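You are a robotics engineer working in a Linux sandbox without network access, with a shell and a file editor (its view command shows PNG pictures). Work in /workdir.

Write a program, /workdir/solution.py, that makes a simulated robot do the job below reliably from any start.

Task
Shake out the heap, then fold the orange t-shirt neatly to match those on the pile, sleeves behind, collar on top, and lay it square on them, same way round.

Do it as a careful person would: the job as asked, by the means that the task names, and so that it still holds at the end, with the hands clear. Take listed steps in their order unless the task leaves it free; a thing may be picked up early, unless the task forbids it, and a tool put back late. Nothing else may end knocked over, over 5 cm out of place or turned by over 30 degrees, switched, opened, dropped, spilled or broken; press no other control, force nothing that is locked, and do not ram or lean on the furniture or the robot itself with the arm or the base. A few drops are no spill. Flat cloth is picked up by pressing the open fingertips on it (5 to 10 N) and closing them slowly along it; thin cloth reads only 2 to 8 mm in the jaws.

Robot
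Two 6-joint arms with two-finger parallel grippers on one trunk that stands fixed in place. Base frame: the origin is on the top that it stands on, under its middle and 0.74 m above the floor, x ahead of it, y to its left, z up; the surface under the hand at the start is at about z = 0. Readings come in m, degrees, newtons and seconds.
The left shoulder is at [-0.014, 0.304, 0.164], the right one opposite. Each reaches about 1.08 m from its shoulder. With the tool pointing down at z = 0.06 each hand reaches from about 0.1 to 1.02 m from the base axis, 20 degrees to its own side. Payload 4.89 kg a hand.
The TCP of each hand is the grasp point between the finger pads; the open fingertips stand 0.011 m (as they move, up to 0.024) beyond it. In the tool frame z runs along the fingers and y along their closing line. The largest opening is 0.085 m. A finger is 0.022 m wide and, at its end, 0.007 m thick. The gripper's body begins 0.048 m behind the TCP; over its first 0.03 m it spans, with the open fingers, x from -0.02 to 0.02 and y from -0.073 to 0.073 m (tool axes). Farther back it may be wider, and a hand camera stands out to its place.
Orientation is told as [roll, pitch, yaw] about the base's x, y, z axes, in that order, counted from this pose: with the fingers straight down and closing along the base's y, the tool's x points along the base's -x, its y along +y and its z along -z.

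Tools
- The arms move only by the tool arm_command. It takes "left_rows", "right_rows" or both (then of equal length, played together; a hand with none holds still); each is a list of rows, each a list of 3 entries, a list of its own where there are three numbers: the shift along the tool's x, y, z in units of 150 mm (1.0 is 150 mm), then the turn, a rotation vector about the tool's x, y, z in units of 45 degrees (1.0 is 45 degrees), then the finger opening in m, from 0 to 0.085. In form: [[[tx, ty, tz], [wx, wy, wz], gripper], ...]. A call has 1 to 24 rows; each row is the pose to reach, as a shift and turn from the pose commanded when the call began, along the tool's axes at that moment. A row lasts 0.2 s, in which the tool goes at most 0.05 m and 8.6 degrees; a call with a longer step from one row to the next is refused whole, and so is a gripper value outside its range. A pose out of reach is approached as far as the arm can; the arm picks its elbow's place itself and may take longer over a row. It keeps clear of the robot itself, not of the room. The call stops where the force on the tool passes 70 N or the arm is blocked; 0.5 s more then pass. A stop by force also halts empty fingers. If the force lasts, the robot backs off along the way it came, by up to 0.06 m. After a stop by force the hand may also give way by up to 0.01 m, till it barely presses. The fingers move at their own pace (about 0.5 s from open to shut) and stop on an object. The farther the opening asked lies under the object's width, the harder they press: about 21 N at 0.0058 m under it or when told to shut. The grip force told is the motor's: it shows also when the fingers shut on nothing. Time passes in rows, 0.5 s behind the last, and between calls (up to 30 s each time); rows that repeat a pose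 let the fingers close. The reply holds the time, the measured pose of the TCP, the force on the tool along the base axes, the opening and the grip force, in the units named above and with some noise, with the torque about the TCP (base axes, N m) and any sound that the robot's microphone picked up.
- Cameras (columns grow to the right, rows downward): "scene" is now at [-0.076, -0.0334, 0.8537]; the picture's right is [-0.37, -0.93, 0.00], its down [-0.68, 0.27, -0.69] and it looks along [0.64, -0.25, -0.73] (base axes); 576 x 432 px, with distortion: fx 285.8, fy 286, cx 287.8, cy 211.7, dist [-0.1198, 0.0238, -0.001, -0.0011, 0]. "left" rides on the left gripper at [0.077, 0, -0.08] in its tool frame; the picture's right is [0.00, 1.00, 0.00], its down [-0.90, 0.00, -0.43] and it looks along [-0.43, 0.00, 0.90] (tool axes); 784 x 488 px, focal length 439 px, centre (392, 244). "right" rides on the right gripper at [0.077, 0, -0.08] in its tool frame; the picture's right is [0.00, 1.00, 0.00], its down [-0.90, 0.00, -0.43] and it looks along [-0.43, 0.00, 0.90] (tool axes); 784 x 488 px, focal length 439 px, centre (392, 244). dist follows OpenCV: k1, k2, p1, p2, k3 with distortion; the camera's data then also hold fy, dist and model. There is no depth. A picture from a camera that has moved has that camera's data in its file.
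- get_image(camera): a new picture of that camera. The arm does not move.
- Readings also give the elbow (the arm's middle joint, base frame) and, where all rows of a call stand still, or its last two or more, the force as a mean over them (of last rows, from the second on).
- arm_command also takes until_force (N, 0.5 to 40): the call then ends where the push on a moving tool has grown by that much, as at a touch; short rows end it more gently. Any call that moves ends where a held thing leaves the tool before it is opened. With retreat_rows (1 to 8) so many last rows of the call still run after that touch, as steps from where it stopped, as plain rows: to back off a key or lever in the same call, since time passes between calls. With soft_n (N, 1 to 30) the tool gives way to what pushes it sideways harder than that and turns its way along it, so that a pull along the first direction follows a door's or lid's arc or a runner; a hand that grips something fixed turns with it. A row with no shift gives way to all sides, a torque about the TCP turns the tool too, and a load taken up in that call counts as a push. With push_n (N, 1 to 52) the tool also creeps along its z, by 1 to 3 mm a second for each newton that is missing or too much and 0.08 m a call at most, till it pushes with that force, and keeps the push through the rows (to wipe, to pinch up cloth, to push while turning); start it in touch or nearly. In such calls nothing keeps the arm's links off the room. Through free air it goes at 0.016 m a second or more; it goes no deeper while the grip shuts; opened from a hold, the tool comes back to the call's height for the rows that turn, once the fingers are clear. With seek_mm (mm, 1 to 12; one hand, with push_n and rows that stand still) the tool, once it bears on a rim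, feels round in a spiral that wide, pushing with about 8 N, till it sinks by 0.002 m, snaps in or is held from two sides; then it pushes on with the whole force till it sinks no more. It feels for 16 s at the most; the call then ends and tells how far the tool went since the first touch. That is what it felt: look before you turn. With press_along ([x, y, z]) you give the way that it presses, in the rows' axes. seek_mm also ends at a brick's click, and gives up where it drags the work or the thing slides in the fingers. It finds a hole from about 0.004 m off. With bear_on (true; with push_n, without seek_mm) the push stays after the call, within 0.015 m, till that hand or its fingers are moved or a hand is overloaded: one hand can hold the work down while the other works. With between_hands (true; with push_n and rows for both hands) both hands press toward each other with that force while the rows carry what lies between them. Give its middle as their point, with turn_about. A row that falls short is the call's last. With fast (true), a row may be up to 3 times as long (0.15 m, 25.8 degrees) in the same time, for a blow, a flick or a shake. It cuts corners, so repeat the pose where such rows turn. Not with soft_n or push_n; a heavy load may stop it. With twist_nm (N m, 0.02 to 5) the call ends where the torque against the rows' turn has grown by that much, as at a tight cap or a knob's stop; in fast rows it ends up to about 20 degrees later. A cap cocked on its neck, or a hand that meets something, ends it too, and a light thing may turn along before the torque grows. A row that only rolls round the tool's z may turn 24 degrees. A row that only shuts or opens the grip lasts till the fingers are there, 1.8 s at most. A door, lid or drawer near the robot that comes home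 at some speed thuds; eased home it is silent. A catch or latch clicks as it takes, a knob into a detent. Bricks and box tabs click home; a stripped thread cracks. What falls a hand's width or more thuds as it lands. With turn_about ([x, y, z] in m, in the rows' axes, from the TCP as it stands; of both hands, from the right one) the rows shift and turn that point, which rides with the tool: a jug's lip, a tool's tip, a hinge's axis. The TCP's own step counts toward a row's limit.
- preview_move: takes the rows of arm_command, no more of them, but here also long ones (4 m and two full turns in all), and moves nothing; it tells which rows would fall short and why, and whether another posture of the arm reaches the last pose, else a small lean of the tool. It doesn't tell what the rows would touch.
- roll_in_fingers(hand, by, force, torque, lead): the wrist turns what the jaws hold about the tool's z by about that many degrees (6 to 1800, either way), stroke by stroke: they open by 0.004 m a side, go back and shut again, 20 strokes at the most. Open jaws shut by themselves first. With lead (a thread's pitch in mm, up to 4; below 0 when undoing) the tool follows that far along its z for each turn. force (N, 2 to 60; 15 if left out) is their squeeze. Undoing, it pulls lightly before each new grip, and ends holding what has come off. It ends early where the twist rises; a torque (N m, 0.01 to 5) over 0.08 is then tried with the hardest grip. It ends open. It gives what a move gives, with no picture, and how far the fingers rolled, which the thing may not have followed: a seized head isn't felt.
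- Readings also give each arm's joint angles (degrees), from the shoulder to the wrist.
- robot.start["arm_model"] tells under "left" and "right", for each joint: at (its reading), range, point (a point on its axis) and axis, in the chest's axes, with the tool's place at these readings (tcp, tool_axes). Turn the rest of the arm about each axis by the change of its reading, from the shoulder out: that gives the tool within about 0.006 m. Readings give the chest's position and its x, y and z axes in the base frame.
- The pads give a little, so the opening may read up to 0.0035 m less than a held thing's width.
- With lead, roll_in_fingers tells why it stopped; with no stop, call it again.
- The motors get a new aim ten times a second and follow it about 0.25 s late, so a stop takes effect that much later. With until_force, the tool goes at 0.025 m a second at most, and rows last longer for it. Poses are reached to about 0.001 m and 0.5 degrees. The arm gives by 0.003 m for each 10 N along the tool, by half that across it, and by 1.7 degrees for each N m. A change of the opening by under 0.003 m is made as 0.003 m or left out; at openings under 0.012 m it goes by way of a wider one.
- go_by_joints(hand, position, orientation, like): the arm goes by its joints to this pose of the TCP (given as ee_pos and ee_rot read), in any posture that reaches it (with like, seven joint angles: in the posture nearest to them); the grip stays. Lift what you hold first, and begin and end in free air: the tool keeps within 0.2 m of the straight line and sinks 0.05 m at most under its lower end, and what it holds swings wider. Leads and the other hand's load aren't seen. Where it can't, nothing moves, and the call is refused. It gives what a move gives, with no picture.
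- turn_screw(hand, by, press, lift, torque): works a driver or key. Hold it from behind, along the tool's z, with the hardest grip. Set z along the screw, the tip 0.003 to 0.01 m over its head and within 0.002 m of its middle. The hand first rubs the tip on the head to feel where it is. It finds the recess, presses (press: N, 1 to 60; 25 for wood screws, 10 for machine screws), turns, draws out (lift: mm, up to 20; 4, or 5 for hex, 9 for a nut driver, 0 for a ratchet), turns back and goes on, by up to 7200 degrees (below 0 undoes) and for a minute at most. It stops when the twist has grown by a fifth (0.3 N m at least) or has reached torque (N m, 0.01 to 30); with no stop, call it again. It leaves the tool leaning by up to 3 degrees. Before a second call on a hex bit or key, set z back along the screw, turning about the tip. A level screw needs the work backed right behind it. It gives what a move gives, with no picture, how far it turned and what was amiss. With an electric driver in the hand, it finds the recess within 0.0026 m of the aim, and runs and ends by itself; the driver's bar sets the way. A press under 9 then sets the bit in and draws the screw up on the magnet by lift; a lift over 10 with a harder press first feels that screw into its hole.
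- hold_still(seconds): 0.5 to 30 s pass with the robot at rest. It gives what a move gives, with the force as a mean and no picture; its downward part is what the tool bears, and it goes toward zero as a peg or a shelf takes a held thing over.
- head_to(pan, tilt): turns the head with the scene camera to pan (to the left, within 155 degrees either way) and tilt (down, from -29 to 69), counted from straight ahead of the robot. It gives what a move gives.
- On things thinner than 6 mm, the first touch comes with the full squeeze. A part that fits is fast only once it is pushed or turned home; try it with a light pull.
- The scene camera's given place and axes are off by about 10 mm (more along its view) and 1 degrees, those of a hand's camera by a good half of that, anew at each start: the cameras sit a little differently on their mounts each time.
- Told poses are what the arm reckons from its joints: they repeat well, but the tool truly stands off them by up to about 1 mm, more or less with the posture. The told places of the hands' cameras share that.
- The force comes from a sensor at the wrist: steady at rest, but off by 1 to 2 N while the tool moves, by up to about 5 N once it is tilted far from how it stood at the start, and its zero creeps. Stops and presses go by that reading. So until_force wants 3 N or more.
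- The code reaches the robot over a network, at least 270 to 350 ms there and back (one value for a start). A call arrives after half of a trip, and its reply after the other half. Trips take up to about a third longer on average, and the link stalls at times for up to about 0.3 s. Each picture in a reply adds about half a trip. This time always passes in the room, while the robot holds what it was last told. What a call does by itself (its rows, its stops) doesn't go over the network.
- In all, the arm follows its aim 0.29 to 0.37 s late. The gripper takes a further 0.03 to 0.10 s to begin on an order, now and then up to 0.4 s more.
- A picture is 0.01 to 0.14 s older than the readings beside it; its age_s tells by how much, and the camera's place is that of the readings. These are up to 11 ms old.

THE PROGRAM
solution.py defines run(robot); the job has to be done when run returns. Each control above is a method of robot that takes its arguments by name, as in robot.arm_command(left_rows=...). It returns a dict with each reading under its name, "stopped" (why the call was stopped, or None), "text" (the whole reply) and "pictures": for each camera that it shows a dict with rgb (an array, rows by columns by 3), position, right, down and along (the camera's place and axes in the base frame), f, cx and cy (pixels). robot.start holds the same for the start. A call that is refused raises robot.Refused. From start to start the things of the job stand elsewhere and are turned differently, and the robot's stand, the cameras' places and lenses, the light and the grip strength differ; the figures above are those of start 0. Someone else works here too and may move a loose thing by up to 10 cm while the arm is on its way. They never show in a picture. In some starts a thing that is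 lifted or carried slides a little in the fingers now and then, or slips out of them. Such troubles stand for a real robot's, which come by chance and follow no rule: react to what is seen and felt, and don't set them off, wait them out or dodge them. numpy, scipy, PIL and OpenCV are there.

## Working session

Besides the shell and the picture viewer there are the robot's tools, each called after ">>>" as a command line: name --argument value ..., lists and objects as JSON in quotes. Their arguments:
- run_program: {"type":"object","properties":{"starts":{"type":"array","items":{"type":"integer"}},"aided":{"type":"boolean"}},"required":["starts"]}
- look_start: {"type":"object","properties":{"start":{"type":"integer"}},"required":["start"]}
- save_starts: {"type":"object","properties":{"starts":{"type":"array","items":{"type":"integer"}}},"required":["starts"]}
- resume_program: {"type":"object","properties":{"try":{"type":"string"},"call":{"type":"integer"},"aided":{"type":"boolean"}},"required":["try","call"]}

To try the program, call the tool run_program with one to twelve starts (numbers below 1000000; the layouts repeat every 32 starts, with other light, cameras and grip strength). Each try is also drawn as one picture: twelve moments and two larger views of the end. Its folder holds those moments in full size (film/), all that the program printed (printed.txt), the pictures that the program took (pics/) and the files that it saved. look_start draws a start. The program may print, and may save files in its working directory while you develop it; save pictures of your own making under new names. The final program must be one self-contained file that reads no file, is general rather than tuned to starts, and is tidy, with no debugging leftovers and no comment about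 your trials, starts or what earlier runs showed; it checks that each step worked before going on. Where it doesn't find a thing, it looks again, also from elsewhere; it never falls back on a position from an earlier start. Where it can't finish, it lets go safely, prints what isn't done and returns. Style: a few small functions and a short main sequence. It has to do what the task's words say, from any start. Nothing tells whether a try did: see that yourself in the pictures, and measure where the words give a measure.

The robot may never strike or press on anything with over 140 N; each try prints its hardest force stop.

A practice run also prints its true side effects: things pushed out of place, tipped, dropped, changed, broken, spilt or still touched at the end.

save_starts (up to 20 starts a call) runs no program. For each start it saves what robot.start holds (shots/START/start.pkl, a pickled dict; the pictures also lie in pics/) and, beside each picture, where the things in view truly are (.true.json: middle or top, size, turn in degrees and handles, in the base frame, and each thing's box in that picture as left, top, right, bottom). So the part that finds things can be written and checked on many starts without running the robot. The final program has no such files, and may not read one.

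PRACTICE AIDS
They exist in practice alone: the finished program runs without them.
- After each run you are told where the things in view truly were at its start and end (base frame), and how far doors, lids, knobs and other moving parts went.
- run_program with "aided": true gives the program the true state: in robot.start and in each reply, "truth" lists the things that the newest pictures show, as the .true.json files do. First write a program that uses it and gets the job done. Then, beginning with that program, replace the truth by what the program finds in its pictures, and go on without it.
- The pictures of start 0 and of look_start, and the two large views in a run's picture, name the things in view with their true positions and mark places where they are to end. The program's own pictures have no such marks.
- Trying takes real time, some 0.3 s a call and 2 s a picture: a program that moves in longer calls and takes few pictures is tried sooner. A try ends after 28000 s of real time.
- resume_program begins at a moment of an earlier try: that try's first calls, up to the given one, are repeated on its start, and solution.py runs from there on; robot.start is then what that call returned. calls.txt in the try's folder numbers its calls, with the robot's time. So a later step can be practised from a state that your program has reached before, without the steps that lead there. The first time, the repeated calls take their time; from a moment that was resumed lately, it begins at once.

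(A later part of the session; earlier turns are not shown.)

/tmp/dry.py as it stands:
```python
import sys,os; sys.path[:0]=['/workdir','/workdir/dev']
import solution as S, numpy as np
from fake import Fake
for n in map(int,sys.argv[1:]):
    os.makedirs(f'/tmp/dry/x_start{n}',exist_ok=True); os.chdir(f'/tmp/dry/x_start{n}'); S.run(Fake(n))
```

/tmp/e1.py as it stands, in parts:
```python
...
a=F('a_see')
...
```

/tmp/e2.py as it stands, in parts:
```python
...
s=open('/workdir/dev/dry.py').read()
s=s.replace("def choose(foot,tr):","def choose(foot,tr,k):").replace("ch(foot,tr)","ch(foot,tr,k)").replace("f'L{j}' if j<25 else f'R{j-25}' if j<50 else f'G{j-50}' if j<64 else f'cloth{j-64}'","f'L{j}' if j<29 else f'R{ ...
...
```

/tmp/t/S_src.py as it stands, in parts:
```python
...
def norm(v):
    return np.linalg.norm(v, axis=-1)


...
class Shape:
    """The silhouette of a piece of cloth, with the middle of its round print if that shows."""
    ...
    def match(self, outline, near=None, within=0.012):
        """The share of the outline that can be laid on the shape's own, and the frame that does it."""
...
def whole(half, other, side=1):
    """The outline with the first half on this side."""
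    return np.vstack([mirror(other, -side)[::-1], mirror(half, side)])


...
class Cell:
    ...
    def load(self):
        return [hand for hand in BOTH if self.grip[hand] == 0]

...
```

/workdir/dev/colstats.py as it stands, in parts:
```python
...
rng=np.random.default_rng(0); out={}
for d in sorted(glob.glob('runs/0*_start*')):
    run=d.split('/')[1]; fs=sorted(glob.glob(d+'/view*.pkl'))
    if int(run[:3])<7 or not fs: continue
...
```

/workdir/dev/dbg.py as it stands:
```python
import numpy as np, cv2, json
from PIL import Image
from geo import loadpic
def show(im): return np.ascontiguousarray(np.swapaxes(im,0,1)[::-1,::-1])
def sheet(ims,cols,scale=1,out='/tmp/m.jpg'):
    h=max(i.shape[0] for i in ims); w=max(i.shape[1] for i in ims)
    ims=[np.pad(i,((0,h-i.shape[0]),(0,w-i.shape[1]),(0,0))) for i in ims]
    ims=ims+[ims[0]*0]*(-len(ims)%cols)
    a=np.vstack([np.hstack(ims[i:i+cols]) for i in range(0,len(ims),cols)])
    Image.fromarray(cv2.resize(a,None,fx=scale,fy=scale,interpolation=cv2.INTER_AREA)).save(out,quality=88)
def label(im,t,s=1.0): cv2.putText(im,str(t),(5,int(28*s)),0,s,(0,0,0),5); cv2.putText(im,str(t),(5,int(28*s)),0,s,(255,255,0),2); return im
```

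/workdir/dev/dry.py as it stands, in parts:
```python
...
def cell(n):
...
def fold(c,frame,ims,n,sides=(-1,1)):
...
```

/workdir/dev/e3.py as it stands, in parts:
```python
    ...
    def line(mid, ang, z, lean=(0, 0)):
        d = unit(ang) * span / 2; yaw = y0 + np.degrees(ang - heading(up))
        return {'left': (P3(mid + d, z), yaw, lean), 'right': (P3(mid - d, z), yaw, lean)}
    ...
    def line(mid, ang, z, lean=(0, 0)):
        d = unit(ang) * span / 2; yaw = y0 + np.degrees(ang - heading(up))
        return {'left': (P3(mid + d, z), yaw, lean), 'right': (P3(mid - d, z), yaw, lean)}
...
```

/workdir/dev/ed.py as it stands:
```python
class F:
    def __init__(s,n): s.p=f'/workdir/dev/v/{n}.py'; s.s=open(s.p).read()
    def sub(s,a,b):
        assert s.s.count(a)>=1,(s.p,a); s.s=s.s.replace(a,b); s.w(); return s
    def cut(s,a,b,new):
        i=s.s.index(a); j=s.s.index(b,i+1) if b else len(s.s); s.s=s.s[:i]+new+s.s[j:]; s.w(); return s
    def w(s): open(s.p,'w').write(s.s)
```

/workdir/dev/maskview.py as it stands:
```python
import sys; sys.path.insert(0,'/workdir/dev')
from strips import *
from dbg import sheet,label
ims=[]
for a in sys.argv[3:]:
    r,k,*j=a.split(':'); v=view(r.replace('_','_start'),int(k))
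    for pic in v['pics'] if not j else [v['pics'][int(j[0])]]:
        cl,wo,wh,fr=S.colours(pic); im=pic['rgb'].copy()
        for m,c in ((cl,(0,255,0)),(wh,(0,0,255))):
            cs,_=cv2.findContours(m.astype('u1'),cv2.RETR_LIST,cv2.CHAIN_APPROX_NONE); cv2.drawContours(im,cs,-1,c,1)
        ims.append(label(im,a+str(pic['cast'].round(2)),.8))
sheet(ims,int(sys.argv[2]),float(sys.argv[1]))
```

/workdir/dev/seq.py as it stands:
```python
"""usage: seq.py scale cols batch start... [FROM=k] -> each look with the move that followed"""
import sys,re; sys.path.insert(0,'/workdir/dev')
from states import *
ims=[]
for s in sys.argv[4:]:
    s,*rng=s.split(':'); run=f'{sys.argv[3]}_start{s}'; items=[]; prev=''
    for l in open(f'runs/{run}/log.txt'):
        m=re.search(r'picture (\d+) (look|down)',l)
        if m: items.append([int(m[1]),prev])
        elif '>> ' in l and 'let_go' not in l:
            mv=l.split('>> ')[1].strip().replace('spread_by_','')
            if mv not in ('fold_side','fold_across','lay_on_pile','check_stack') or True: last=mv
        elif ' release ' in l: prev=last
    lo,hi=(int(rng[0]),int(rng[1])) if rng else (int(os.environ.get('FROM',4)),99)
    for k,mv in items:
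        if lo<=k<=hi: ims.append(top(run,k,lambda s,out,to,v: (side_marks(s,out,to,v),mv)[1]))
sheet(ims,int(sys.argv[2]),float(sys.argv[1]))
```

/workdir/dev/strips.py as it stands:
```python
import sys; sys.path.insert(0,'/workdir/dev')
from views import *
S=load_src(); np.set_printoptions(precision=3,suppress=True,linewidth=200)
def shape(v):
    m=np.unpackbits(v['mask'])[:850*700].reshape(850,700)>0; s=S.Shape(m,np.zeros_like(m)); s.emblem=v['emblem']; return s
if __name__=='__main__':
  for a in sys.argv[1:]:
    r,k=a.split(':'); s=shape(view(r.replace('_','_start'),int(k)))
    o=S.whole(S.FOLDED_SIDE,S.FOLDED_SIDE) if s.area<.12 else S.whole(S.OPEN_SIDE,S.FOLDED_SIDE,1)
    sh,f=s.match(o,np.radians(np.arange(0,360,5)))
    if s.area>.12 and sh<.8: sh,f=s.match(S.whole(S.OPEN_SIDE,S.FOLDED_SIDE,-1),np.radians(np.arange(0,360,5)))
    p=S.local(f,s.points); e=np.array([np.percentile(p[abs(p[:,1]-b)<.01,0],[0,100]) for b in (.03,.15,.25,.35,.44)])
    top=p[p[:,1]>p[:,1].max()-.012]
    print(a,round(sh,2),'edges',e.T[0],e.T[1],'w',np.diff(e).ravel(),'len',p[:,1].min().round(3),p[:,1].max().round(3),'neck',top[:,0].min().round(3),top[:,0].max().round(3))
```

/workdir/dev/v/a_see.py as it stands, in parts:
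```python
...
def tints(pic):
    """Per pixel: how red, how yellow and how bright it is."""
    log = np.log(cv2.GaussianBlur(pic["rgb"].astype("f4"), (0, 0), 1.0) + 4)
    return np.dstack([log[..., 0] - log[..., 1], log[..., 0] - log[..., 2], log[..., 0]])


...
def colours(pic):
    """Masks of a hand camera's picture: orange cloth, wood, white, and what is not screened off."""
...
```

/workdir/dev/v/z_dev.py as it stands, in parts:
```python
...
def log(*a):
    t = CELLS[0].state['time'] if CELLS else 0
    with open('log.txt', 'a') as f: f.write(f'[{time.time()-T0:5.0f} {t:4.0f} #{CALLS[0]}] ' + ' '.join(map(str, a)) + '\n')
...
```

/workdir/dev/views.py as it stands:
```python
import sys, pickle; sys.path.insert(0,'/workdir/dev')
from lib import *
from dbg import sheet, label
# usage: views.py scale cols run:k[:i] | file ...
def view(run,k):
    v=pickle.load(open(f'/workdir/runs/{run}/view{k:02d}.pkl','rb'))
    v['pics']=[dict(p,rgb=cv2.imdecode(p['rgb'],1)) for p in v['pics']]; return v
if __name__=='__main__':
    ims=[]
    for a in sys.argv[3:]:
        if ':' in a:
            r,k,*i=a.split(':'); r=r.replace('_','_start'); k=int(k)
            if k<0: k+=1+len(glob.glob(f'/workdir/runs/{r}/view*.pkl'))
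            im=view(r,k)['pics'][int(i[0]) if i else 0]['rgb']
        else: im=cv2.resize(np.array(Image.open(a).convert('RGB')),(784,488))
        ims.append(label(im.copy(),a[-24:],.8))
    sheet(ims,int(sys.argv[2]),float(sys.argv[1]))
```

```bash
cd /workdir; cp -r dev/v dev/v013; python3 - <<'E'
import sys; sys.path.insert(0,'/workdir/dev')
from ed import F
F('a_see').sub("cloth = warm & (yellow > 0.55) & np.where(bright > 5.53, yellow - red > 0.42, red > 0.44 - np.exp(bright) / 1800)","cloth = warm & (yellow > 0.5) & (0.7 * red + 0.3 * yellow > np.interp(np.exp(bright), [150, 200, 255], [0.48, 0.39, 0.31]))")
E
grep -n "cloth = warm" dev/v/a_see.py
cat > /tmp/t/c4.py <<'E'
import sys; sys.path.insert(0,'/workdir/dev')
from strips import *
from scipy import ndimage
from dbg import sheet,label
def old(pic):
    red,yellow,bright=(S.tints(pic)-pic['cast']).transpose(2,0,1); warm=(yellow>.17)&(bright>3.5)
    return warm&(yellow > 0.55) & np.where(bright > 5.53, yellow - red > 0.42, red > 0.44 - np.exp(bright) / 1800)
res=[]
for d in sorted(glob.glob('runs/0*_start*')):
    run=d.split('/')[1]; fs=sorted(glob.glob(d+'/view*.pkl'))
    if int(run[:3])<9: continue
    for f in fs:
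        k=int(f[-6:-4])
        v=pickle.load(open(f,'rb'))
        if v['height']<.01 and k%3: continue
        v=view(run,k)
        for j,pic in enumerate(v['pics'][:2]):
            cl,_,_,fr=S.colours(pic); o=old(pic)&fr
            res.append((ndimage.binary_opening(cl&~o,iterations=2).sum(),ndimage.binary_opening(o&~cl,iterations=2).sum(),run.replace('start',''),k,j))
print(len(res)); a=sorted(res,reverse=True)[:14]; b=sorted(res,key=lambda r:-r[1])[:6]
for r in a+b: print(*r)
E
python3 /tmp/t/c4.py
```

```text
100:    cloth = warm & (yellow > 0.5) & (0.7 * red + 0.3 * yellow > np.interp(np.exp(bright), [150, 200, 255], [0.48, 0.39, 0.31]))
525
6119 0 013_295 7 0
5863 0 013_295 21 0
5006 0 013_295 8 0
2882 0 013_295 22 0
2596 0 013_262 9 1
1926 0 013_262 11 0
678 0 011_187 3 0
661 0 013_295 19 0
642 0 013_295 5 0
611 0 012_193 22 0
311 0 013_295 10 0
311 0 013_295 9 0
298 0 012_205 19 0
226 0 013_262 6 1
0 37 011_130 5 0
0 18 009_70 1 0
0 0 009_64 1 0
0 0 009_64 3 0
0 0 009_64 3 1
0 0 009_64 6 0
```

```bash
cd /workdir; python3 dev/maskview.py .6 3 013_295:7:0 013_295:8:0 013_262:9:1 013_262:11:0 011_187:3:0 012_193:22:0 012_205:19:0 013_262:6:1 013_295:5:0
```

```text
(no output)
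```

View /tmp/m.jpg

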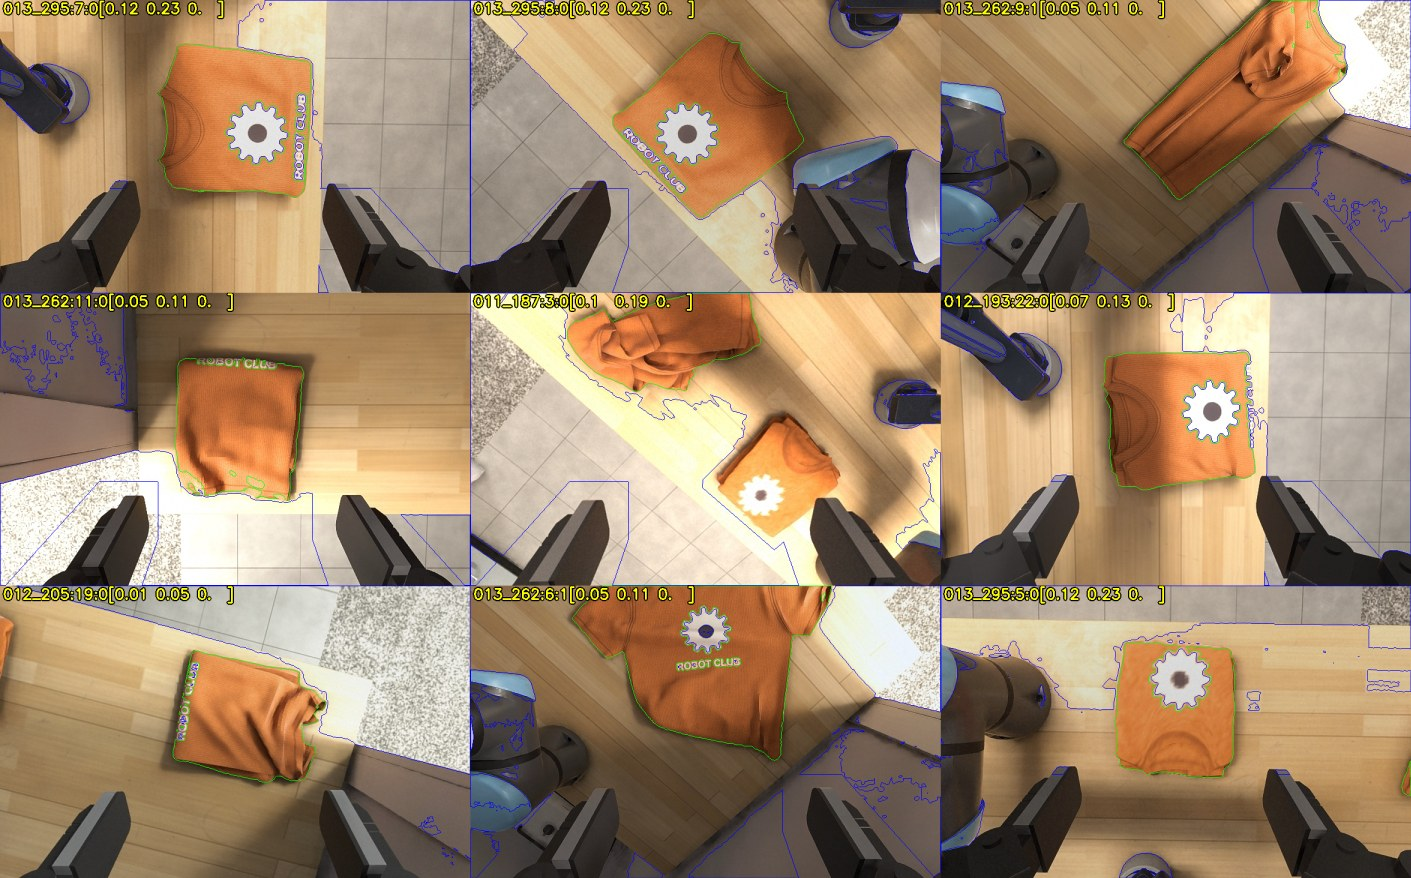

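```bash
cd /workdir; FROM=2 python3 dev/seq.py .62 6 013 273; grep -E 'call:|!!|>> ' runs/013_start273/log.txt | cut -c1-420
```

```text
[   59   29 #14] >> dangle
[  555   67 #26] >> dangle
[ 1031  102 #38] >> dangle
[ 1403  142 #51] >> dangle
[ 1647  176 #63] >> spread_by_ends
[ 1876  211 #70]   call: stopped in row 2 (left hand): the force on the tool changed by as much as was asked; the commanded pose now lies on the row's line, as far along as the tool got model 0.016 k30 l[0.535 0.024 0.417][-83.   0.   0.] F[ 0. -2. -0.] w0.0036 r[ 0.596 -0.509  0.419][-84.  -8.  28.] F[-0.  3. -0.] w0.0032
[ 2139  240 #81] >> spread_by_side
[ 2412  302 #98] >> spread_by_shoulders
[ 2898  378 #122] >> spread_by_side
[ 2947  408 #127]   call:  right hand out of reach, approached as far as the arm can: row 2 (row 2: the arm would meet the robot's body; short by 0.011 m and 0.0 degrees) model 0.010 k50 l[ 0.358 -0.439  0.046][-111.    6.   11.] F[0. 0. 0.] w0.04 r[ 0.051 -0.314  0.056][68. 14. 48.] F[-1.  2.  2.] w0.04
[ 2948  409 #128]   call:  right hand out of reach, approached as far as the arm can: row 1 (row 1: the arm would meet the robot's body; short by 0.016 m and 1.0 degrees) model 0.010 k55 l[ 0.356 -0.441  0.026][-112.    6.   13.] F[0. 1. 0.] w0.04 r[ 0.051 -0.315  0.049][69. 15. 47.] F[-2.  2.  1.] w0.04
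[ 2955  410 #129]   call:  right hand out of reach, approached as far as the arm can: row 1 (row 1: the arm would meet the robot's body; short by 0.039 m and 4.0 degrees) model 0.010 k55 l[ 0.354 -0.444  0.005][-111.    6.   14.] F[0. 1. 0.] w0.04 r[ 0.05  -0.315  0.049][69. 15. 47.] F[-2.  2.  1.] w0.04
[ 2955  410 #129] !! pinch the hands did not get down to the shirt
[ 2955  410 #129] !! spread_by_side the hands did not get down to the shirt
[ 2955  410 #129] >> let_go
[ 2972  413 #130]   call:  right hand out of reach, approached as far as the arm can: row 1 (row 1: the arm would meet the robot's body; short by 0.007 m and 2.0 degrees) model 0.009 k65 l[ 0.356 -0.433  0.016][-106.    7.   13.] F[ 0.  1. -0.] w0.0852 r[ 0.055 -0.315  0.054][66. 16. 47.] F[-1.  2.  1.] w0.0852
[ 2999  430 #138] >> spread_by_side
[ 3046  459 #143]   call:  right hand out of reach, approached as far as the arm can: row 3 (row 3: the arm would meet the robot's body; short by 0.011 m and 0.0 degrees) model 0.010 k50 l[ 0.357 -0.437  0.045][-112.    3.    7.] F[ 0.  1. -0.] w0.04 r[ 0.054 -0.315  0.055][69. 13. 47.] F[-1.  2.  1.] w0.04
[ 3047  460 #144]   call:  right hand out of reach, approached as far as the arm can: row 1 (row 1: the arm would meet the robot's body; short by 0.013 m and 1.0 degrees) model 0.011 k50 l[ 0.354 -0.441  0.024][-111.    4.    7.] F[0. 1. 0.] w0.04 r[ 0.052 -0.317  0.046][69. 15. 47.] F[-1.  2.  2.] w0.04
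[ 3057  462 #145]   call:  right hand out of reach, approached as far as the arm can: row 1 (row 1: the arm would meet the robot's body; short by 0.036 m and 4.0 degrees) model 0.011 k50 l[ 0.353 -0.443  0.003][-111.    3.    7.] F[-0.  1.  0.] w0.04 r[ 0.052 -0.317  0.046][69. 15. 47.] F[-1.  2.  2.] w0.04
[ 3057  462 #145] !! pinch the hands did not get down to the shirt
[ 3057  462 #145] !! spread_by_side the hands did not get down to the shirt
[ 3057  462 #145] >> let_go
[ 3082  464 #146]   call:  right hand out of reach, approached as far as the arm can: row 1 (row 1: the arm would meet the robot's body; short by 0.013 m and 3.0 degrees) model 0.010 k65 l[ 0.355 -0.433  0.015][-107.    4.    6.] F[ 0.  1. -1.] w0.0852 r[ 0.053 -0.316  0.047][68. 15. 47.] F[-2.  2.  1.] w0.0852
[ 3114  482 #154] >> spread_by_ends
[ 3183  510 #159]   call: stopped in row 1 (right hand): the force on the tool passed its limit at 70 N (the readings are from after the stop); the commanded pose is now the measured one model 0.011 k47 l[0.191 0.04  0.002][108.   0.   0.] F[-1.  1.  2.] w0.0032 r[ 0.351 -0.445  0.004][-72.   2.  -8.] F[1. 0. 3.] w0.0028
[ 3183  510 #159] !! pinch a hand met something
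[ 3183  510 #159] !! spread_by_ends a hand met something
[ 3183  510 #159] >> let_go
[ 3228  526 #168] >> spread_by_ends
[ 3523  562 #175]   call: stopped in row 2 (left hand): the force on the tool changed by as much as was asked; the commanded pose now lies on the row's line, as far along as the tool got model 0.016 k30 l[0.532 0.041 0.418][97.  0.  0.] F[ 0. -2. -1.] w0.0036 r[ 0.599 -0.527  0.418][-83.  -8.  29.] F[-0.  3.  1.] w0.0028
[ 3638  586 #185] >> spread_by_shoulders
[ 3870  636 #201] >> spread_by_side
[ 4066  677 #209]   call: stopped in row 2 (right hand): the force on the tool changed by as much as was asked; the commanded pose now lies on the row's line, as far along as the tool got model 0.031 k69 l[0.481 0.172 0.496][13.  1.  2.] F[-2. -0. -0.] w0.0024 r[0.162 0.104 0.496][102.   9.   4.] F[2. 1. 0.] w0.0036
[ 4189  699 #218] >> spread_by_side
[ 4208  699 #218] !! plan the arms cannot make that move
[ 4208  699 #218] !! spread_by_side the arms cannot make that move
[ 4208  699 #218] >> spread_by_ends
[ 4521  777 #235] >> dangle
[ 4765  814 #247] >> spread_by_shoulders
[ 5048  884 #266] >> spread_by_side
[ 5338  937 #281] >> spread_by_shoulders
[ 5832  994 #300] >> spread_by_side
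```

View /tmp/m.jpg

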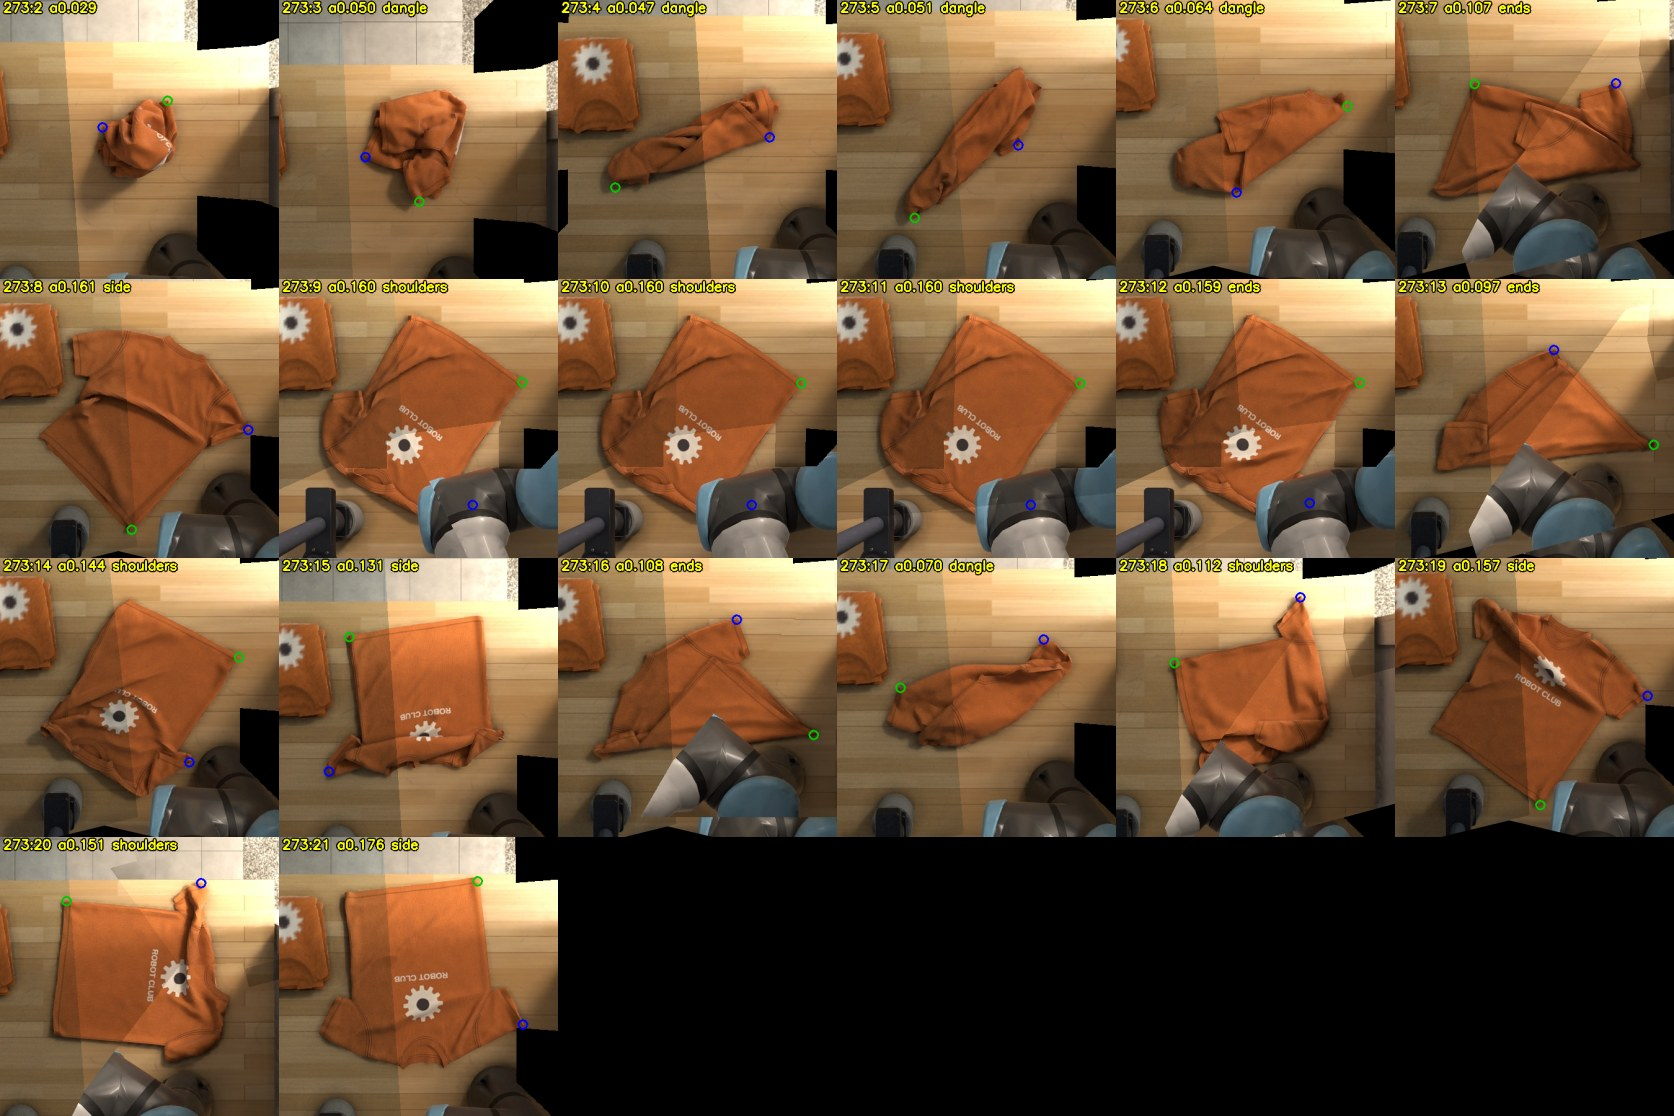

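```bash
cd /workdir; awk '/>> spread_by_shoulders/{p=1} p{print} /picture/{p=0}' runs/013_start273/log.txt | cut -c1-260; grep -E 'find_table|rectangle' runs/013_start273/log.txt | head -3
```

```text
[ 2412  302 #98] >> spread_by_shoulders
[ 2418  302 #98] choose ((6, 3), [0.541 0.82  0.469 0.794 0.881 0.78 ]) 
[ 2424  302 #98] choose ((6, 3), [1.524 1.049 1.873 1.949 2.116 1.771]) 
[ 2425  302 #98] plan (6, (19, 2, 6)) 
[ 2444  321 #102] aim [-0. -0.] [0.004 0.004]
[ 2466  326 #104]   shut 10 l 1deg w0.0024 r 10deg w0.0032
[ 2466  326 #104] pinch  l[ 0.49  -0.163  0.001][-122.    1.    1.] F[-2.  2. 10.] w0.0024 r[ 0.346 -0.398  0.004][58.  5.  9.] F[0. 2. 5.] w0.0032
[ 2531  332 #106] stretch (13, 2, 6) l[ 0.596 -0.223  0.464][-123.  -18.   22.] F[-2. -1. -0.] w0.0024 r[ 0.44  -0.469  0.466][58.  8.  6.] F[ 1.  2. -0.] w0.0032
[ 2778  343 #110] release l[0.182 0.04  0.014][-123.  -17.   13.] F[-2. -1.  0.] w0.0024 r[ 0.025 -0.205  0.014][ 57. -13.  18.] F[1. 1. 0.] w0.0032
[ 2897  378 #122] picture 9 look 4
[ 3638  586 #185] >> spread_by_shoulders
[ 3644  586 #185] choose ((6, 3), [0.882 1.081 0.439 0.97  1.312 0.476]) 
[ 3649  586 #185] choose ((6, 3), [1.172 1.462 2.45  1.397 1.58  2.326]) 
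[ 3650  586 #185] plan (6, (19, 2, 6)) 
[ 3666  602 #188] aim [ 0.004 -0.   ] [-0. -0.]
[ 3691  606 #190]   shut 10 l 23deg w0.0028 r 0deg w0.002
[ 3691  606 #190] pinch  l[ 0.142 -0.027  0.006][-36.  19. -14.] F[ 2. -1. 10.] w0.0028 r[ 0.364 -0.192  0.002][144.  -0.   0.] F[-2. -1.  9.] w0.002
[ 3753  614 #192] stretch (13, 2, 6) l[ 0.598 -0.248  0.464][-126.  -20.   21.] F[-2. -1.  0.] w0.0024 r[ 0.427 -0.481  0.466][54.  9.  9.] F[0. 1. 0.] w0.002
[ 3816  623 #195] release l[0.201 0.044 0.015][-126.  -17.   12.] F[-1. -1.  1.] w0.0024 r[ 0.032 -0.19   0.015][54.  1. 22.] F[0. 1. 1.] w0.002
[ 3869  636 #201] picture 14 look 2
[ 4765  814 #247] >> spread_by_shoulders
[ 4768  814 #247] choose ((6, 3), [1.621 1.369 2.011 1.786 2.28  1.429]) 
[ 4772  814 #247] choose ((6, 3), [1.599 1.462 0.815 0.85  1.073 1.369]) 
[ 4778  814 #247] plan (8, (19, 2, 6)) 
[ 4802  838 #251] aim [-0. -0.] [-0. -0.]
[ 4883  847 #253]   shut 10 l 0deg w0.0032 r 37deg w0.0032
[ 4883  847 #253] pinch  l[ 0.191 -0.089  0.002][-70.  -0.   0.] F[ 1.  0. 10.] w0.0032 r[ 0.286 -0.35   0.009][110.  13. -35.] F[ 0. -4. 10.] w0.0032
[ 4952  854 #255] stretch (13, 2, 6) l[0.433 0.032 0.465][-166.    2.    4.] F[-1. -0.  0.] w0.0028 r[ 0.153 -0.034  0.468][14. 19. -2.] F[ 1.  0. -0.] w0.0032
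[ 5012  864 #258] release l[ 0.542 -0.457  0.014][-166.  -14.   18.] F[-2.  0.  1.] w0.0024 r[ 0.262 -0.524  0.015][14. 18.  1.] F[0. 1. 1.] w0.0032
[ 5047  884 #266] picture 18 look 3
[ 5338  937 #281] >> spread_by_shoulders
[ 5341  937 #281] choose ((6, 3), [0.851 1.152 1.004 0.91  0.476 1.085]) 
[ 5344  937 #281] choose ((6, 3), [1.682 1.63  1.545 1.088 1.131 1.685]) 
[ 5345  937 #281] plan (0, (19, 2, 6)) 
[ 5364  953 #284] aim [-0. -0.] [-0.     0.004]
[ 5419  959 #286]   shut 10 l 0deg w0.0048 r 1deg w0.0036
[ 5419  959 #286] pinch  l[ 0.453 -0.097  0.002][72.  0.  0.] F[-1.  1. 10.] w0.0048 r[ 0.366 -0.357  0.002][72.  0.  1.] F[ 1. -0. 11.] w0.0036
[ 5574  965 #288] stretch (13, 2, 6) l[0.458 0.038 0.468][11.  1.  2.] F[-1.  0. -1.] w0.0048 r[ 0.174 -0.015  0.469][11. 14.  6.] F[0. 0. 1.] w0.0036
[ 5775  975 #291] release l[ 0.545 -0.454  0.015][ 10. -15.  17.] F[-1.  0.  1.] w0.0044 r[ 0.262 -0.506  0.012][10. 18. -2.] F[-0.  1.  1.] w0.0036
[ 5831  994 #300] picture 20 look 4
[   37   16 #9] find_table [ 0.635 -0.66   0.   ] 
[   51   25 #11] rectangle ([0.451 0.127 0.054], [0.205 0.226]) 
```

```bash
cd /workdir; FROM=2 python3 dev/seq.py .62 6 013 282; grep -E 'call:|!!' runs/013_start282/log.txt | cut -c1-300
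```

```text
[ 1309  149 #50]   call: stopped in row 2 (left hand): the force on the tool changed by as much as was asked; the commanded pose now lies on the row's line, as far along as the tool got model 0.020 k41 l[0.163 0.11  0.417][-87.   2.   0.] F[ 0. -3. -0.] w0.0028 r[ 0.182 -0.466  0.417][-88.  12.  40.
[ 1827  233 #78]   call: stopped in row 2 (left hand): the force on the tool changed by as much as was asked; the commanded pose now lies on the row's line, as far along as the tool got model 0.023 k48 l[0.173 0.09  0.417][-89.   2.  -0.] F[ 0. -2. -0.] w0.0045 r[ 0.18  -0.451  0.415][-89.  12.  38.
[ 2125  283 #94]   call: stopped in row 1 (left hand): the force on the tool changed by as much as was asked; the commanded pose now lies on the row's line, as far along as the tool got model 0.016 k33 l[0.427 0.179 0.497][18.  2.  1.] F[-1. -1.  0.] w0.0025 r[0.073 0.07  0.496][18. 18. 15.] F[ 2.  
[ 2305  303 #102] !! plan the arms cannot make that move
[ 2305  303 #102] !! spread_by_shoulders the arms cannot make that move
[ 2342  303 #102] !! plan the arms cannot make that move
[ 2342  303 #102] !! spread_by_side the arms cannot make that move
[ 2658  357 #109]   call: stopped in row 2 (left hand): the force on the tool changed by as much as was asked; the commanded pose now lies on the row's line, as far along as the tool got model 0.019 k30 l[0.17  0.107 0.415][91.  2.  2.] F[-0. -2. -0.] w0.0036 r[ 0.18  -0.458  0.417][ 1. 15. 38.] F[1
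[ 3503  461 #140]   call: stopped in row 1 (left hand): the force on the tool changed by as much as was asked; the commanded pose now lies on the row's line, as far along as the tool got model 0.024 k69 l[0.444 0.21  0.498][18. -1.  0.] F[-3. -1. -0.] w0.0025 r[0.072 0.096 0.495][18. 22.  9.] F[ 3. 
[ 3628  480 #148] !! plan the arms cannot make that move
[ 3628  480 #148] !! spread_by_shoulders the arms cannot make that move
[ 4721  716 #209] !! plan the arms cannot make that move
[ 4721  716 #209] !! spread_by_ends the arms cannot make that move
[ 5018  802 #229]   call: stopped in row 2 (left hand): the force on the tool changed by as much as was asked; the commanded pose now lies on the row's line, as far along as the tool got model 0.017 k50 l[0.165 0.089 0.417][-88.   2.   0.] F[ 1. -2. -0.] w0.0031 r[ 0.184 -0.476  0.419][-88.  12.  44
[ 5855  928 #265]   call: stopped in row 2 (left hand): the force on the tool changed by as much as was asked; the commanded pose now lies on the row's line, as far along as the tool got model 0.012 k71 l[0.41  0.222 0.501][-159.   -1.    3.] F[-2. -1.  0.] w0.0031 r[0.066 0.091 0.5  ][-69.  18.   6
```

View /tmp/m.jpg

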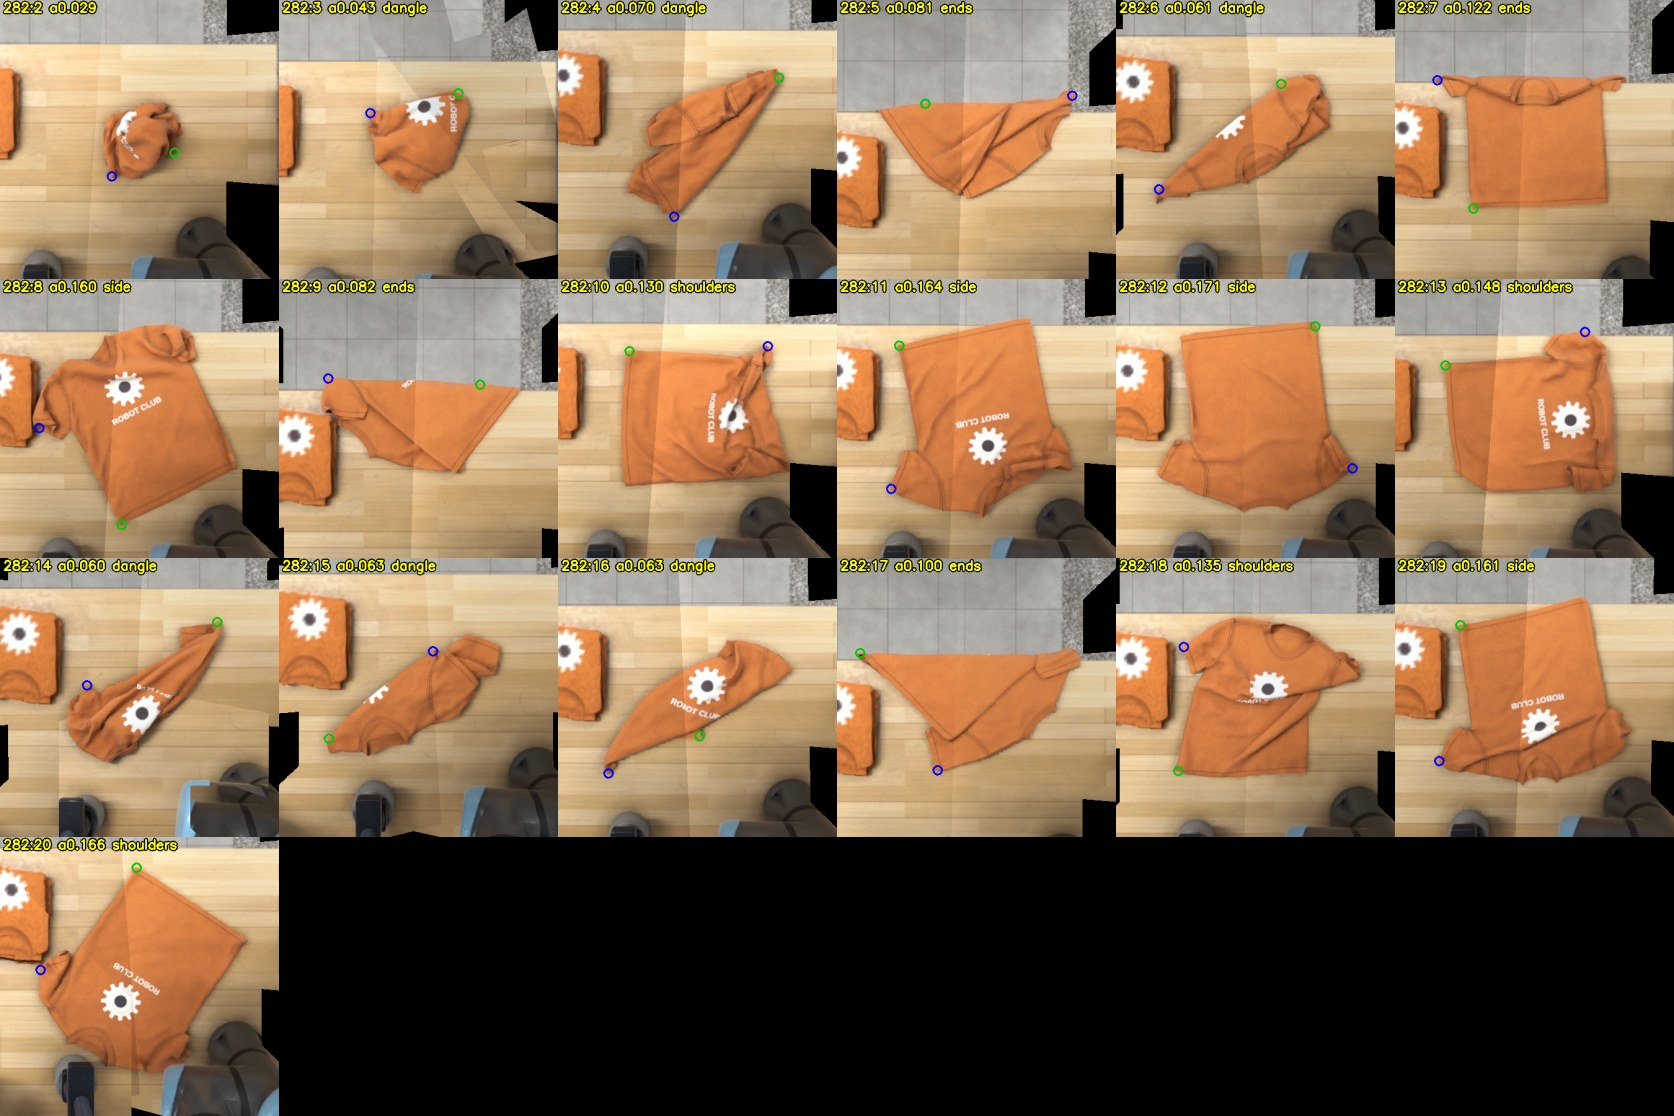

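```bash
cd /workdir; cat > dev/leans.py <<'E'
import sys,re,glob,numpy as np
np.set_printoptions(precision=2,suppress=True,linewidth=200)
def hands(l):
    m=re.findall(r'[lr]\[([^\]]*)\]\[([^\]]*)\]',l); return np.array([[*map(float,a.split()),*map(float,b.split())] for a,b in m])
rows=[]
for b in sys.argv[2:]:
  for f in sorted(glob.glob(f'runs/{b}_*/log.txt')):
    mv=None; area=0
    for l in open(f):
        if '>> ' in l: mv=l.split('>> ')[1].strip(); st=rel=None
        if ' stretch ' in l: st=hands(l)
        if ' release ' in l and mv==sys.argv[1] and st is not None: rel=hands(l)
        m=re.search(r'look Shape\(area ([\d.]+)',l)
        if m:
            if mv==sys.argv[1] and rel is not None:
                d=(rel-st)[:,:2].mean(0); u=d/np.linalg.norm(d); line=rel[0,:2]-rel[1,:2]; tw=abs(np.sin(np.radians(rel[:,3])-np.arctan2(line[1],line[0])))
                rows.append((float((rel[:,4:]@u).min()),f.split('/')[1],pic,rel[:,4:]@u,round(np.degrees(np.arctan2(*u[::-1]))),round(np.linalg.norm(d),2),tw.round(),area,float(m[1]))); rel=None
            area=float(m[1])
        m=re.search(r'picture (\d+)',l)
        if m: pic=int(m[1])
for r in sorted(rows,key=lambda r:r[0]): print(*r[1:])
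E
python3 dev/leans.py spread_by_shoulders 011 012 013
```

```text
013_start273 18 [-20.61   2.94] -77 0.5 [0. 0.] 0.07 0.112
013_start273 20 [-19.37   5.12] -80 0.5 [0. 0.] 0.157 0.151
013_start295 28 [-19.07  -3.74] -72 0.5 [0. 0.] 0.118 0.152
013_start282 10 [-14.65 -18.36] -83 0.5 [0. 0.] 0.082 0.13
012_start241 8 [ 20.6  -14.68] 143 0.48 [0. 0.] 0.166 0.17
013_start282 13 [-13.92 -10.99] -92 0.51 [0. 1.] 0.171 0.148
013_start295 14 [-13.69   5.58] -65 0.5 [0. 0.] 0.122 0.161
012_start212 11 [-7.61 17.69] -43 0.5 [0. 0.] 0.165 0.165
012_start248 8 [-7.08 20.24] -58 0.5 [0. 1.] 0.167 0.167
013_start295 16 [-6.38 18.16] -69 0.5 [0. 1.] 0.169 0.162
012_start193 15 [-6.16  3.69] -26 0.5 [0. 0.] 0.17 0.163
012_start193 13 [-6.15  4.6 ] -26 0.5 [0. 0.] 0.122 0.167
012_start243 9 [ 8.03 -5.48] -27 0.5 [0. 0.] 0.173 0.171
013_start307 7 [ 8.06 -4.89] -26 0.5 [0. 0.] 0.145 0.163
012_start248 17 [ 3.87 -3.07] -22 0.5 [0. 0.] 0.164 0.169
013_start262 7 [19.65 -2.98] -15 0.5 [0. 0.] 0.147 0.172
013_start316 7 [-2.14 -1.41] -30 0.5 [0. 0.] 0.176 0.169
012_start248 13 [ 4.77 -1.85] -23 0.5 [0. 0.] 0.169 0.171
012_start205 10 [ 6.01 -1.26] -18 0.5 [0. 0.] 0.161 0.17
013_start316 9 [20.22 -1.12] -8 0.5 [0. 0.] 0.168 0.173
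013_start277 6 [-0.64 10.59] -141 0.49 [0. 0.] 0.112 0.167
012_start205 6 [-0.4   1.31] -32 0.5 [0. 0.] 0.111 0.157
012_start248 6 [-0.26  0.87] -33 0.5 [0. 0.] 0.12 0.115
012_start205 8 [5.84 0.56] -21 0.5 [0. 0.] 0.174 0.166
013_start300 8 [10.84  1.33] -16 0.5 [0. 0.] 0.163 0.171
012_start212 9 [3.32 3.99] -17 0.5 [0. 0.] 0.17 0.164
012_start205 14 [20.    3.83] -1 0.5 [0. 0.] 0.157 0.165
013_start262 5 [14.29  4.27] -28 0.5 [0. 0.] 0.072 0.112
013_start300 6 [8.24 4.5 ] -24 0.5 [0. 0.] 0.099 0.159
013_start259 13 [ 5.36 12.  ] -150 0.49 [0. 0.] 0.125 0.155
013_start269 8 [ 5.93 11.89] -151 0.49 [0. 0.] 0.097 0.161
013_start313 9 [8.58 8.07] -144 0.49 [0. 0.] 0.17 0.164
013_start304 11 [20.58  8.11] 152 0.5 [0. 0.] 0.14 0.164
012_start251 7 [ 8.75 11.11] -144 0.49 [0. 0.] 0.146 0.168
012_start208 11 [20.77 11.33] 148 0.5 [0. 0.] 0.167 0.167
012_start208 9 [22.43 11.77] 163 0.5 [0. 0.] 0.116 0.156
013_start273 14 [20.8  12.24] 144 0.49 [0. 0.] 0.097 0.144
013_start282 18 [19.74 16.02] -25 0.47 [0. 0.] 0.1 0.135
013_start273 9 [21.32 20.63] 148 0.49 [0. 0.] 0.161 0.16
```

```bash
cd /workdir; grep -E 'find_table|rectangle' runs/013_start282/log.txt | head -2; grep -E 'find_table|rectangle' runs/013_start304/log.txt | head -2; awk '/>> spread_by_side/{p=1} p&&/choose|plan|release|stretch|>>/{print} /picture/{p=0}' runs/013_start282/log.txt | cut -c1-200; cat > /tmp/t/d26.py <<'E'
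import sys; sys.path.insert(0,'/workdir/dev')
from dry import *
from views import view
ims=[]
for a in sys.argv[1:]:
    r,k=a.split(':'); run=r.replace('_','_start'); v=view(run,int(k)); n=int(r.split('_')[1])%32
    m=np.unpackbits(v['mask'])[:850*700].reshape(850,700)>0; s=S.Shape(m,np.zeros_like(m)); fr=s.match(S.whole(S.BODY,S.BODY),within=.02)[1]
    c=cell(n); print(a,fr,c.room.table,c.room.pile); fold(c,fr,ims,n)
sheet(ims,4,.7,os.environ.get('OUT','/tmp/m.jpg'))
E
python3 /tmp/t/d26.py 013_282:11 013_282:12 013_282:20 013_273:21
```

```text
[   37   15 #9] find_table [ 0.585 -0.61   0.   ] 
[   48   26 #11] rectangle ([ 0.411  0.165 -0.101], [0.205 0.225]) 
[   41   17 #10] find_table [ 0.684 -0.608  0.   ] 
[   52   27 #12] rectangle ([ 0.517  0.147 -0.186], [0.204 0.225]) 
[ 2011  253 #87] >> spread_by_side
[ 2015  253 #87] choose ((6, 3), [4.883 5.253 4.873 3.897 4.901 3.646]) 
[ 2019  253 #87] choose ((6, 3), [6.909 6.764 6.472 6.072 6.267 6.762]) 
[ 2020  253 #87] plan (6, (19, 2, 6)) 
[ 2125  283 #94] stretch (13, 2, 6) l[0.427 0.179 0.497][18.  2.  1.] F[-1. -1.  0.] w0.0025 r[0.073 0.07  0.496][18. 18. 15.] F[ 2.  1. -0.] w0.0031
[ 2244  294 #97] release l[ 0.572 -0.33   0.015][18. -7. -1.] F[-0. -0.  1.] w0.0025 r[ 0.236 -0.437  0.014][18. 30. 18.] F[ 1.  1. -0.] w0.0031
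[ 2305  303 #102] >> spread_by_side
[ 2311  303 #102] choose ((6, 3), [6.475 5.451 6.933 5.472 5.696 4.884]) 
[ 2318  303 #102] choose ((6, 3), [6.276 7.17  6.198 6.863 6.789 7.059]) 
[ 2342  303 #102] !! plan the arms cannot make that move
[ 2342  303 #102] >> spread_by_ends
[ 2350  303 #102] choose ((6, 3), [0.    0.    0.312 0.    0.    0.   ]) 
[ 2356  303 #102] choose ((6, 3), [5.229 5.135 4.753 3.239 4.377 5.503]) 
[ 2362  303 #102] plan (6, (19, 2, 6)) 
[ 2658  357 #109] stretch (13, 2, 6) l[0.17  0.107 0.415][91.  2.  2.] F[-0. -2. -0.] w0.0036 r[ 0.18  -0.458  0.417][ 1. 15. 38.] F[1. 3. 1.] w0.0025
[ 2884  366 #112] release l[0.595 0.102 0.013][91. 21.  1.] F[ 0. -2.  0.] w0.0036 r[ 0.604 -0.45   0.015][ 1. 17. 29.] F[0. 2. 0.] w0.0025
[ 3316  426 #132] >> spread_by_side
[ 3320  426 #132] choose ((6, 3), [6.012 7.717 6.115 6.167 7.023 6.794]) 
[ 3324  426 #132] choose ((6, 3), [6.597 6.91  5.781 4.972 7.203 5.85 ]) 
[ 3325  426 #132] plan (1, (19, 2, 6)) 
[ 3503  461 #140] stretch (13, 2, 6) l[0.444 0.21  0.498][18. -1.  0.] F[-3. -1. -0.] w0.0025 r[0.072 0.096 0.495][18. 22.  9.] F[ 3.  2. -1.] w0.0045
[ 3572  471 #143] release l[ 0.593 -0.298  0.016][18. -6. -6.] F[ 0. -0.  0.] w0.0025 r[ 0.236 -0.411  0.015][18. 26.  8.] F[0. 1. 1.] w0.0045
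[ 3628  480 #148] >> spread_by_side
[ 3632  480 #148] choose ((6, 3), [1.393 1.073 1.785 1.782 1.325 1.55 ]) 
[ 3636  480 #148] choose ((6, 3), [5.729 5.836 5.903 6.526 6.65  6.268]) 
[ 3646  480 #148] plan (6, (19, 2, 6)) 
[ 3797  536 #156] stretch (13, 2, 6) l[0.471 0.232 0.497][13. -5.  0.] F[-2. -1. -0.] w0.0028 r[0.091 0.141 0.496][104.  14.   7.] F[ 1.  1. -1.] w0.0039
[ 3906  546 #159] release l[ 0.591 -0.282  0.013][13. -7. -9.] F[-1. -0.  0.] w0.0028 r[ 0.211 -0.376  0.015][103.  30.  -1.] F[ 1.  1. -1.] w0.0039
[ 5654  886 #256] >> spread_by_side
[ 5658  886 #256] choose ((6, 3), [4.776 4.673 3.39  3.731 7.822 3.894]) 
[ 5662  886 #256] choose ((6, 3), [6.33  6.159 6.321 5.256 6.135 6.751]) 
[ 5668  886 #256] plan (4, (19, 2, 6)) 
[ 5855  928 #265] stretch (13, 2, 6) l[0.41  0.222 0.501][-159.   -1.    3.] F[-2. -1.  0.] w0.0031 r[0.066 0.091 0.5  ][-69.  18.   6.] F[ 3.  2. -1.] w0.0039
[ 5944  937 #268] release l[ 0.582 -0.28   0.013][-159.   -3.   -8.] F[-1. -0.  0.] w0.0031 r[ 0.253 -0.406  0.013][-69.  24.   8.] F[ 1.  1. -0.] w0.0036
013_282:11 [ 0.57 -0.16  3.33] [ 0.59 -0.57  0.  ] [ 0.41  0.17 -0.07]
    A ch 17.5 (10.0s) ch 25.5 (10.0s) pl#7 14 0.007 (12,5.9s) tw00 worst -0.001 43s cpu 27
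    B pl#0 5 -0.002 (12,4.3s) tw00 worst -0.002 29s cpu 5
    C pl#0 59 -0.012 (12,3.7s) tw00 worst -0.012 19s cpu 4
    D pl#0 5 0.008 (12,7.4s) tw10 worst 0.0 43s cpu 10
013_282:12 [ 0.58 -0.14  3.27] [ 0.59 -0.57  0.  ] [ 0.41  0.17 -0.07]
    A ch 17.5 (10.1s) ch 22.1 (10.1s) pl#8 12 0.007 (12,6.8s) tw00 worst 0.0 42s cpu 28
    B pl#0 4 0.003 (1,0.3s) tw00 worst 0.001 19s cpu 1
    C pl#0 34 0.003 (12,6.1s) tw00 worst 0.001 29s cpu 7
    D pl#0 5 0.009 (12,6.1s) tw10 worst 0.0 39s cpu 7
013_282:20 [ 0.45 -0.31  2.54] [ 0.59 -0.57  0.  ] [ 0.41  0.17 -0.07]
    A ch 22.4 (9.8s) ch 11.3 (9.6s) best -0.019 at 3 R9 [  0.    -0.14   0.   -34.45  11.51  -7.89] [  0.37  -0.39   0.   -34.45  -3.67   2.52] TROUBLE the arms cannot make that move worst 0.012 1s cpu 31
013_273:21 [ 0.61 -0.19  3.26] [ 0.63 -0.65  0.  ] [0.45 0.13 0.09]
    A ch 4.1 (8.0s) ch 5.0 (8.1s) pl#2 15 -0.002 (12,7.5s) tw00 worst -0.001 39s cpu 24
    B pl#0 0 0.012 (1,0.3s) tw00 worst 0.002 33s cpu 1
    C pl#0 10 0.010 (12,7.1s) tw00 worst 0.009 28s cpu 7
    D pl#0 1 0.011 (1,0.5s) tw00 worst 0.012 31s cpu 1
```

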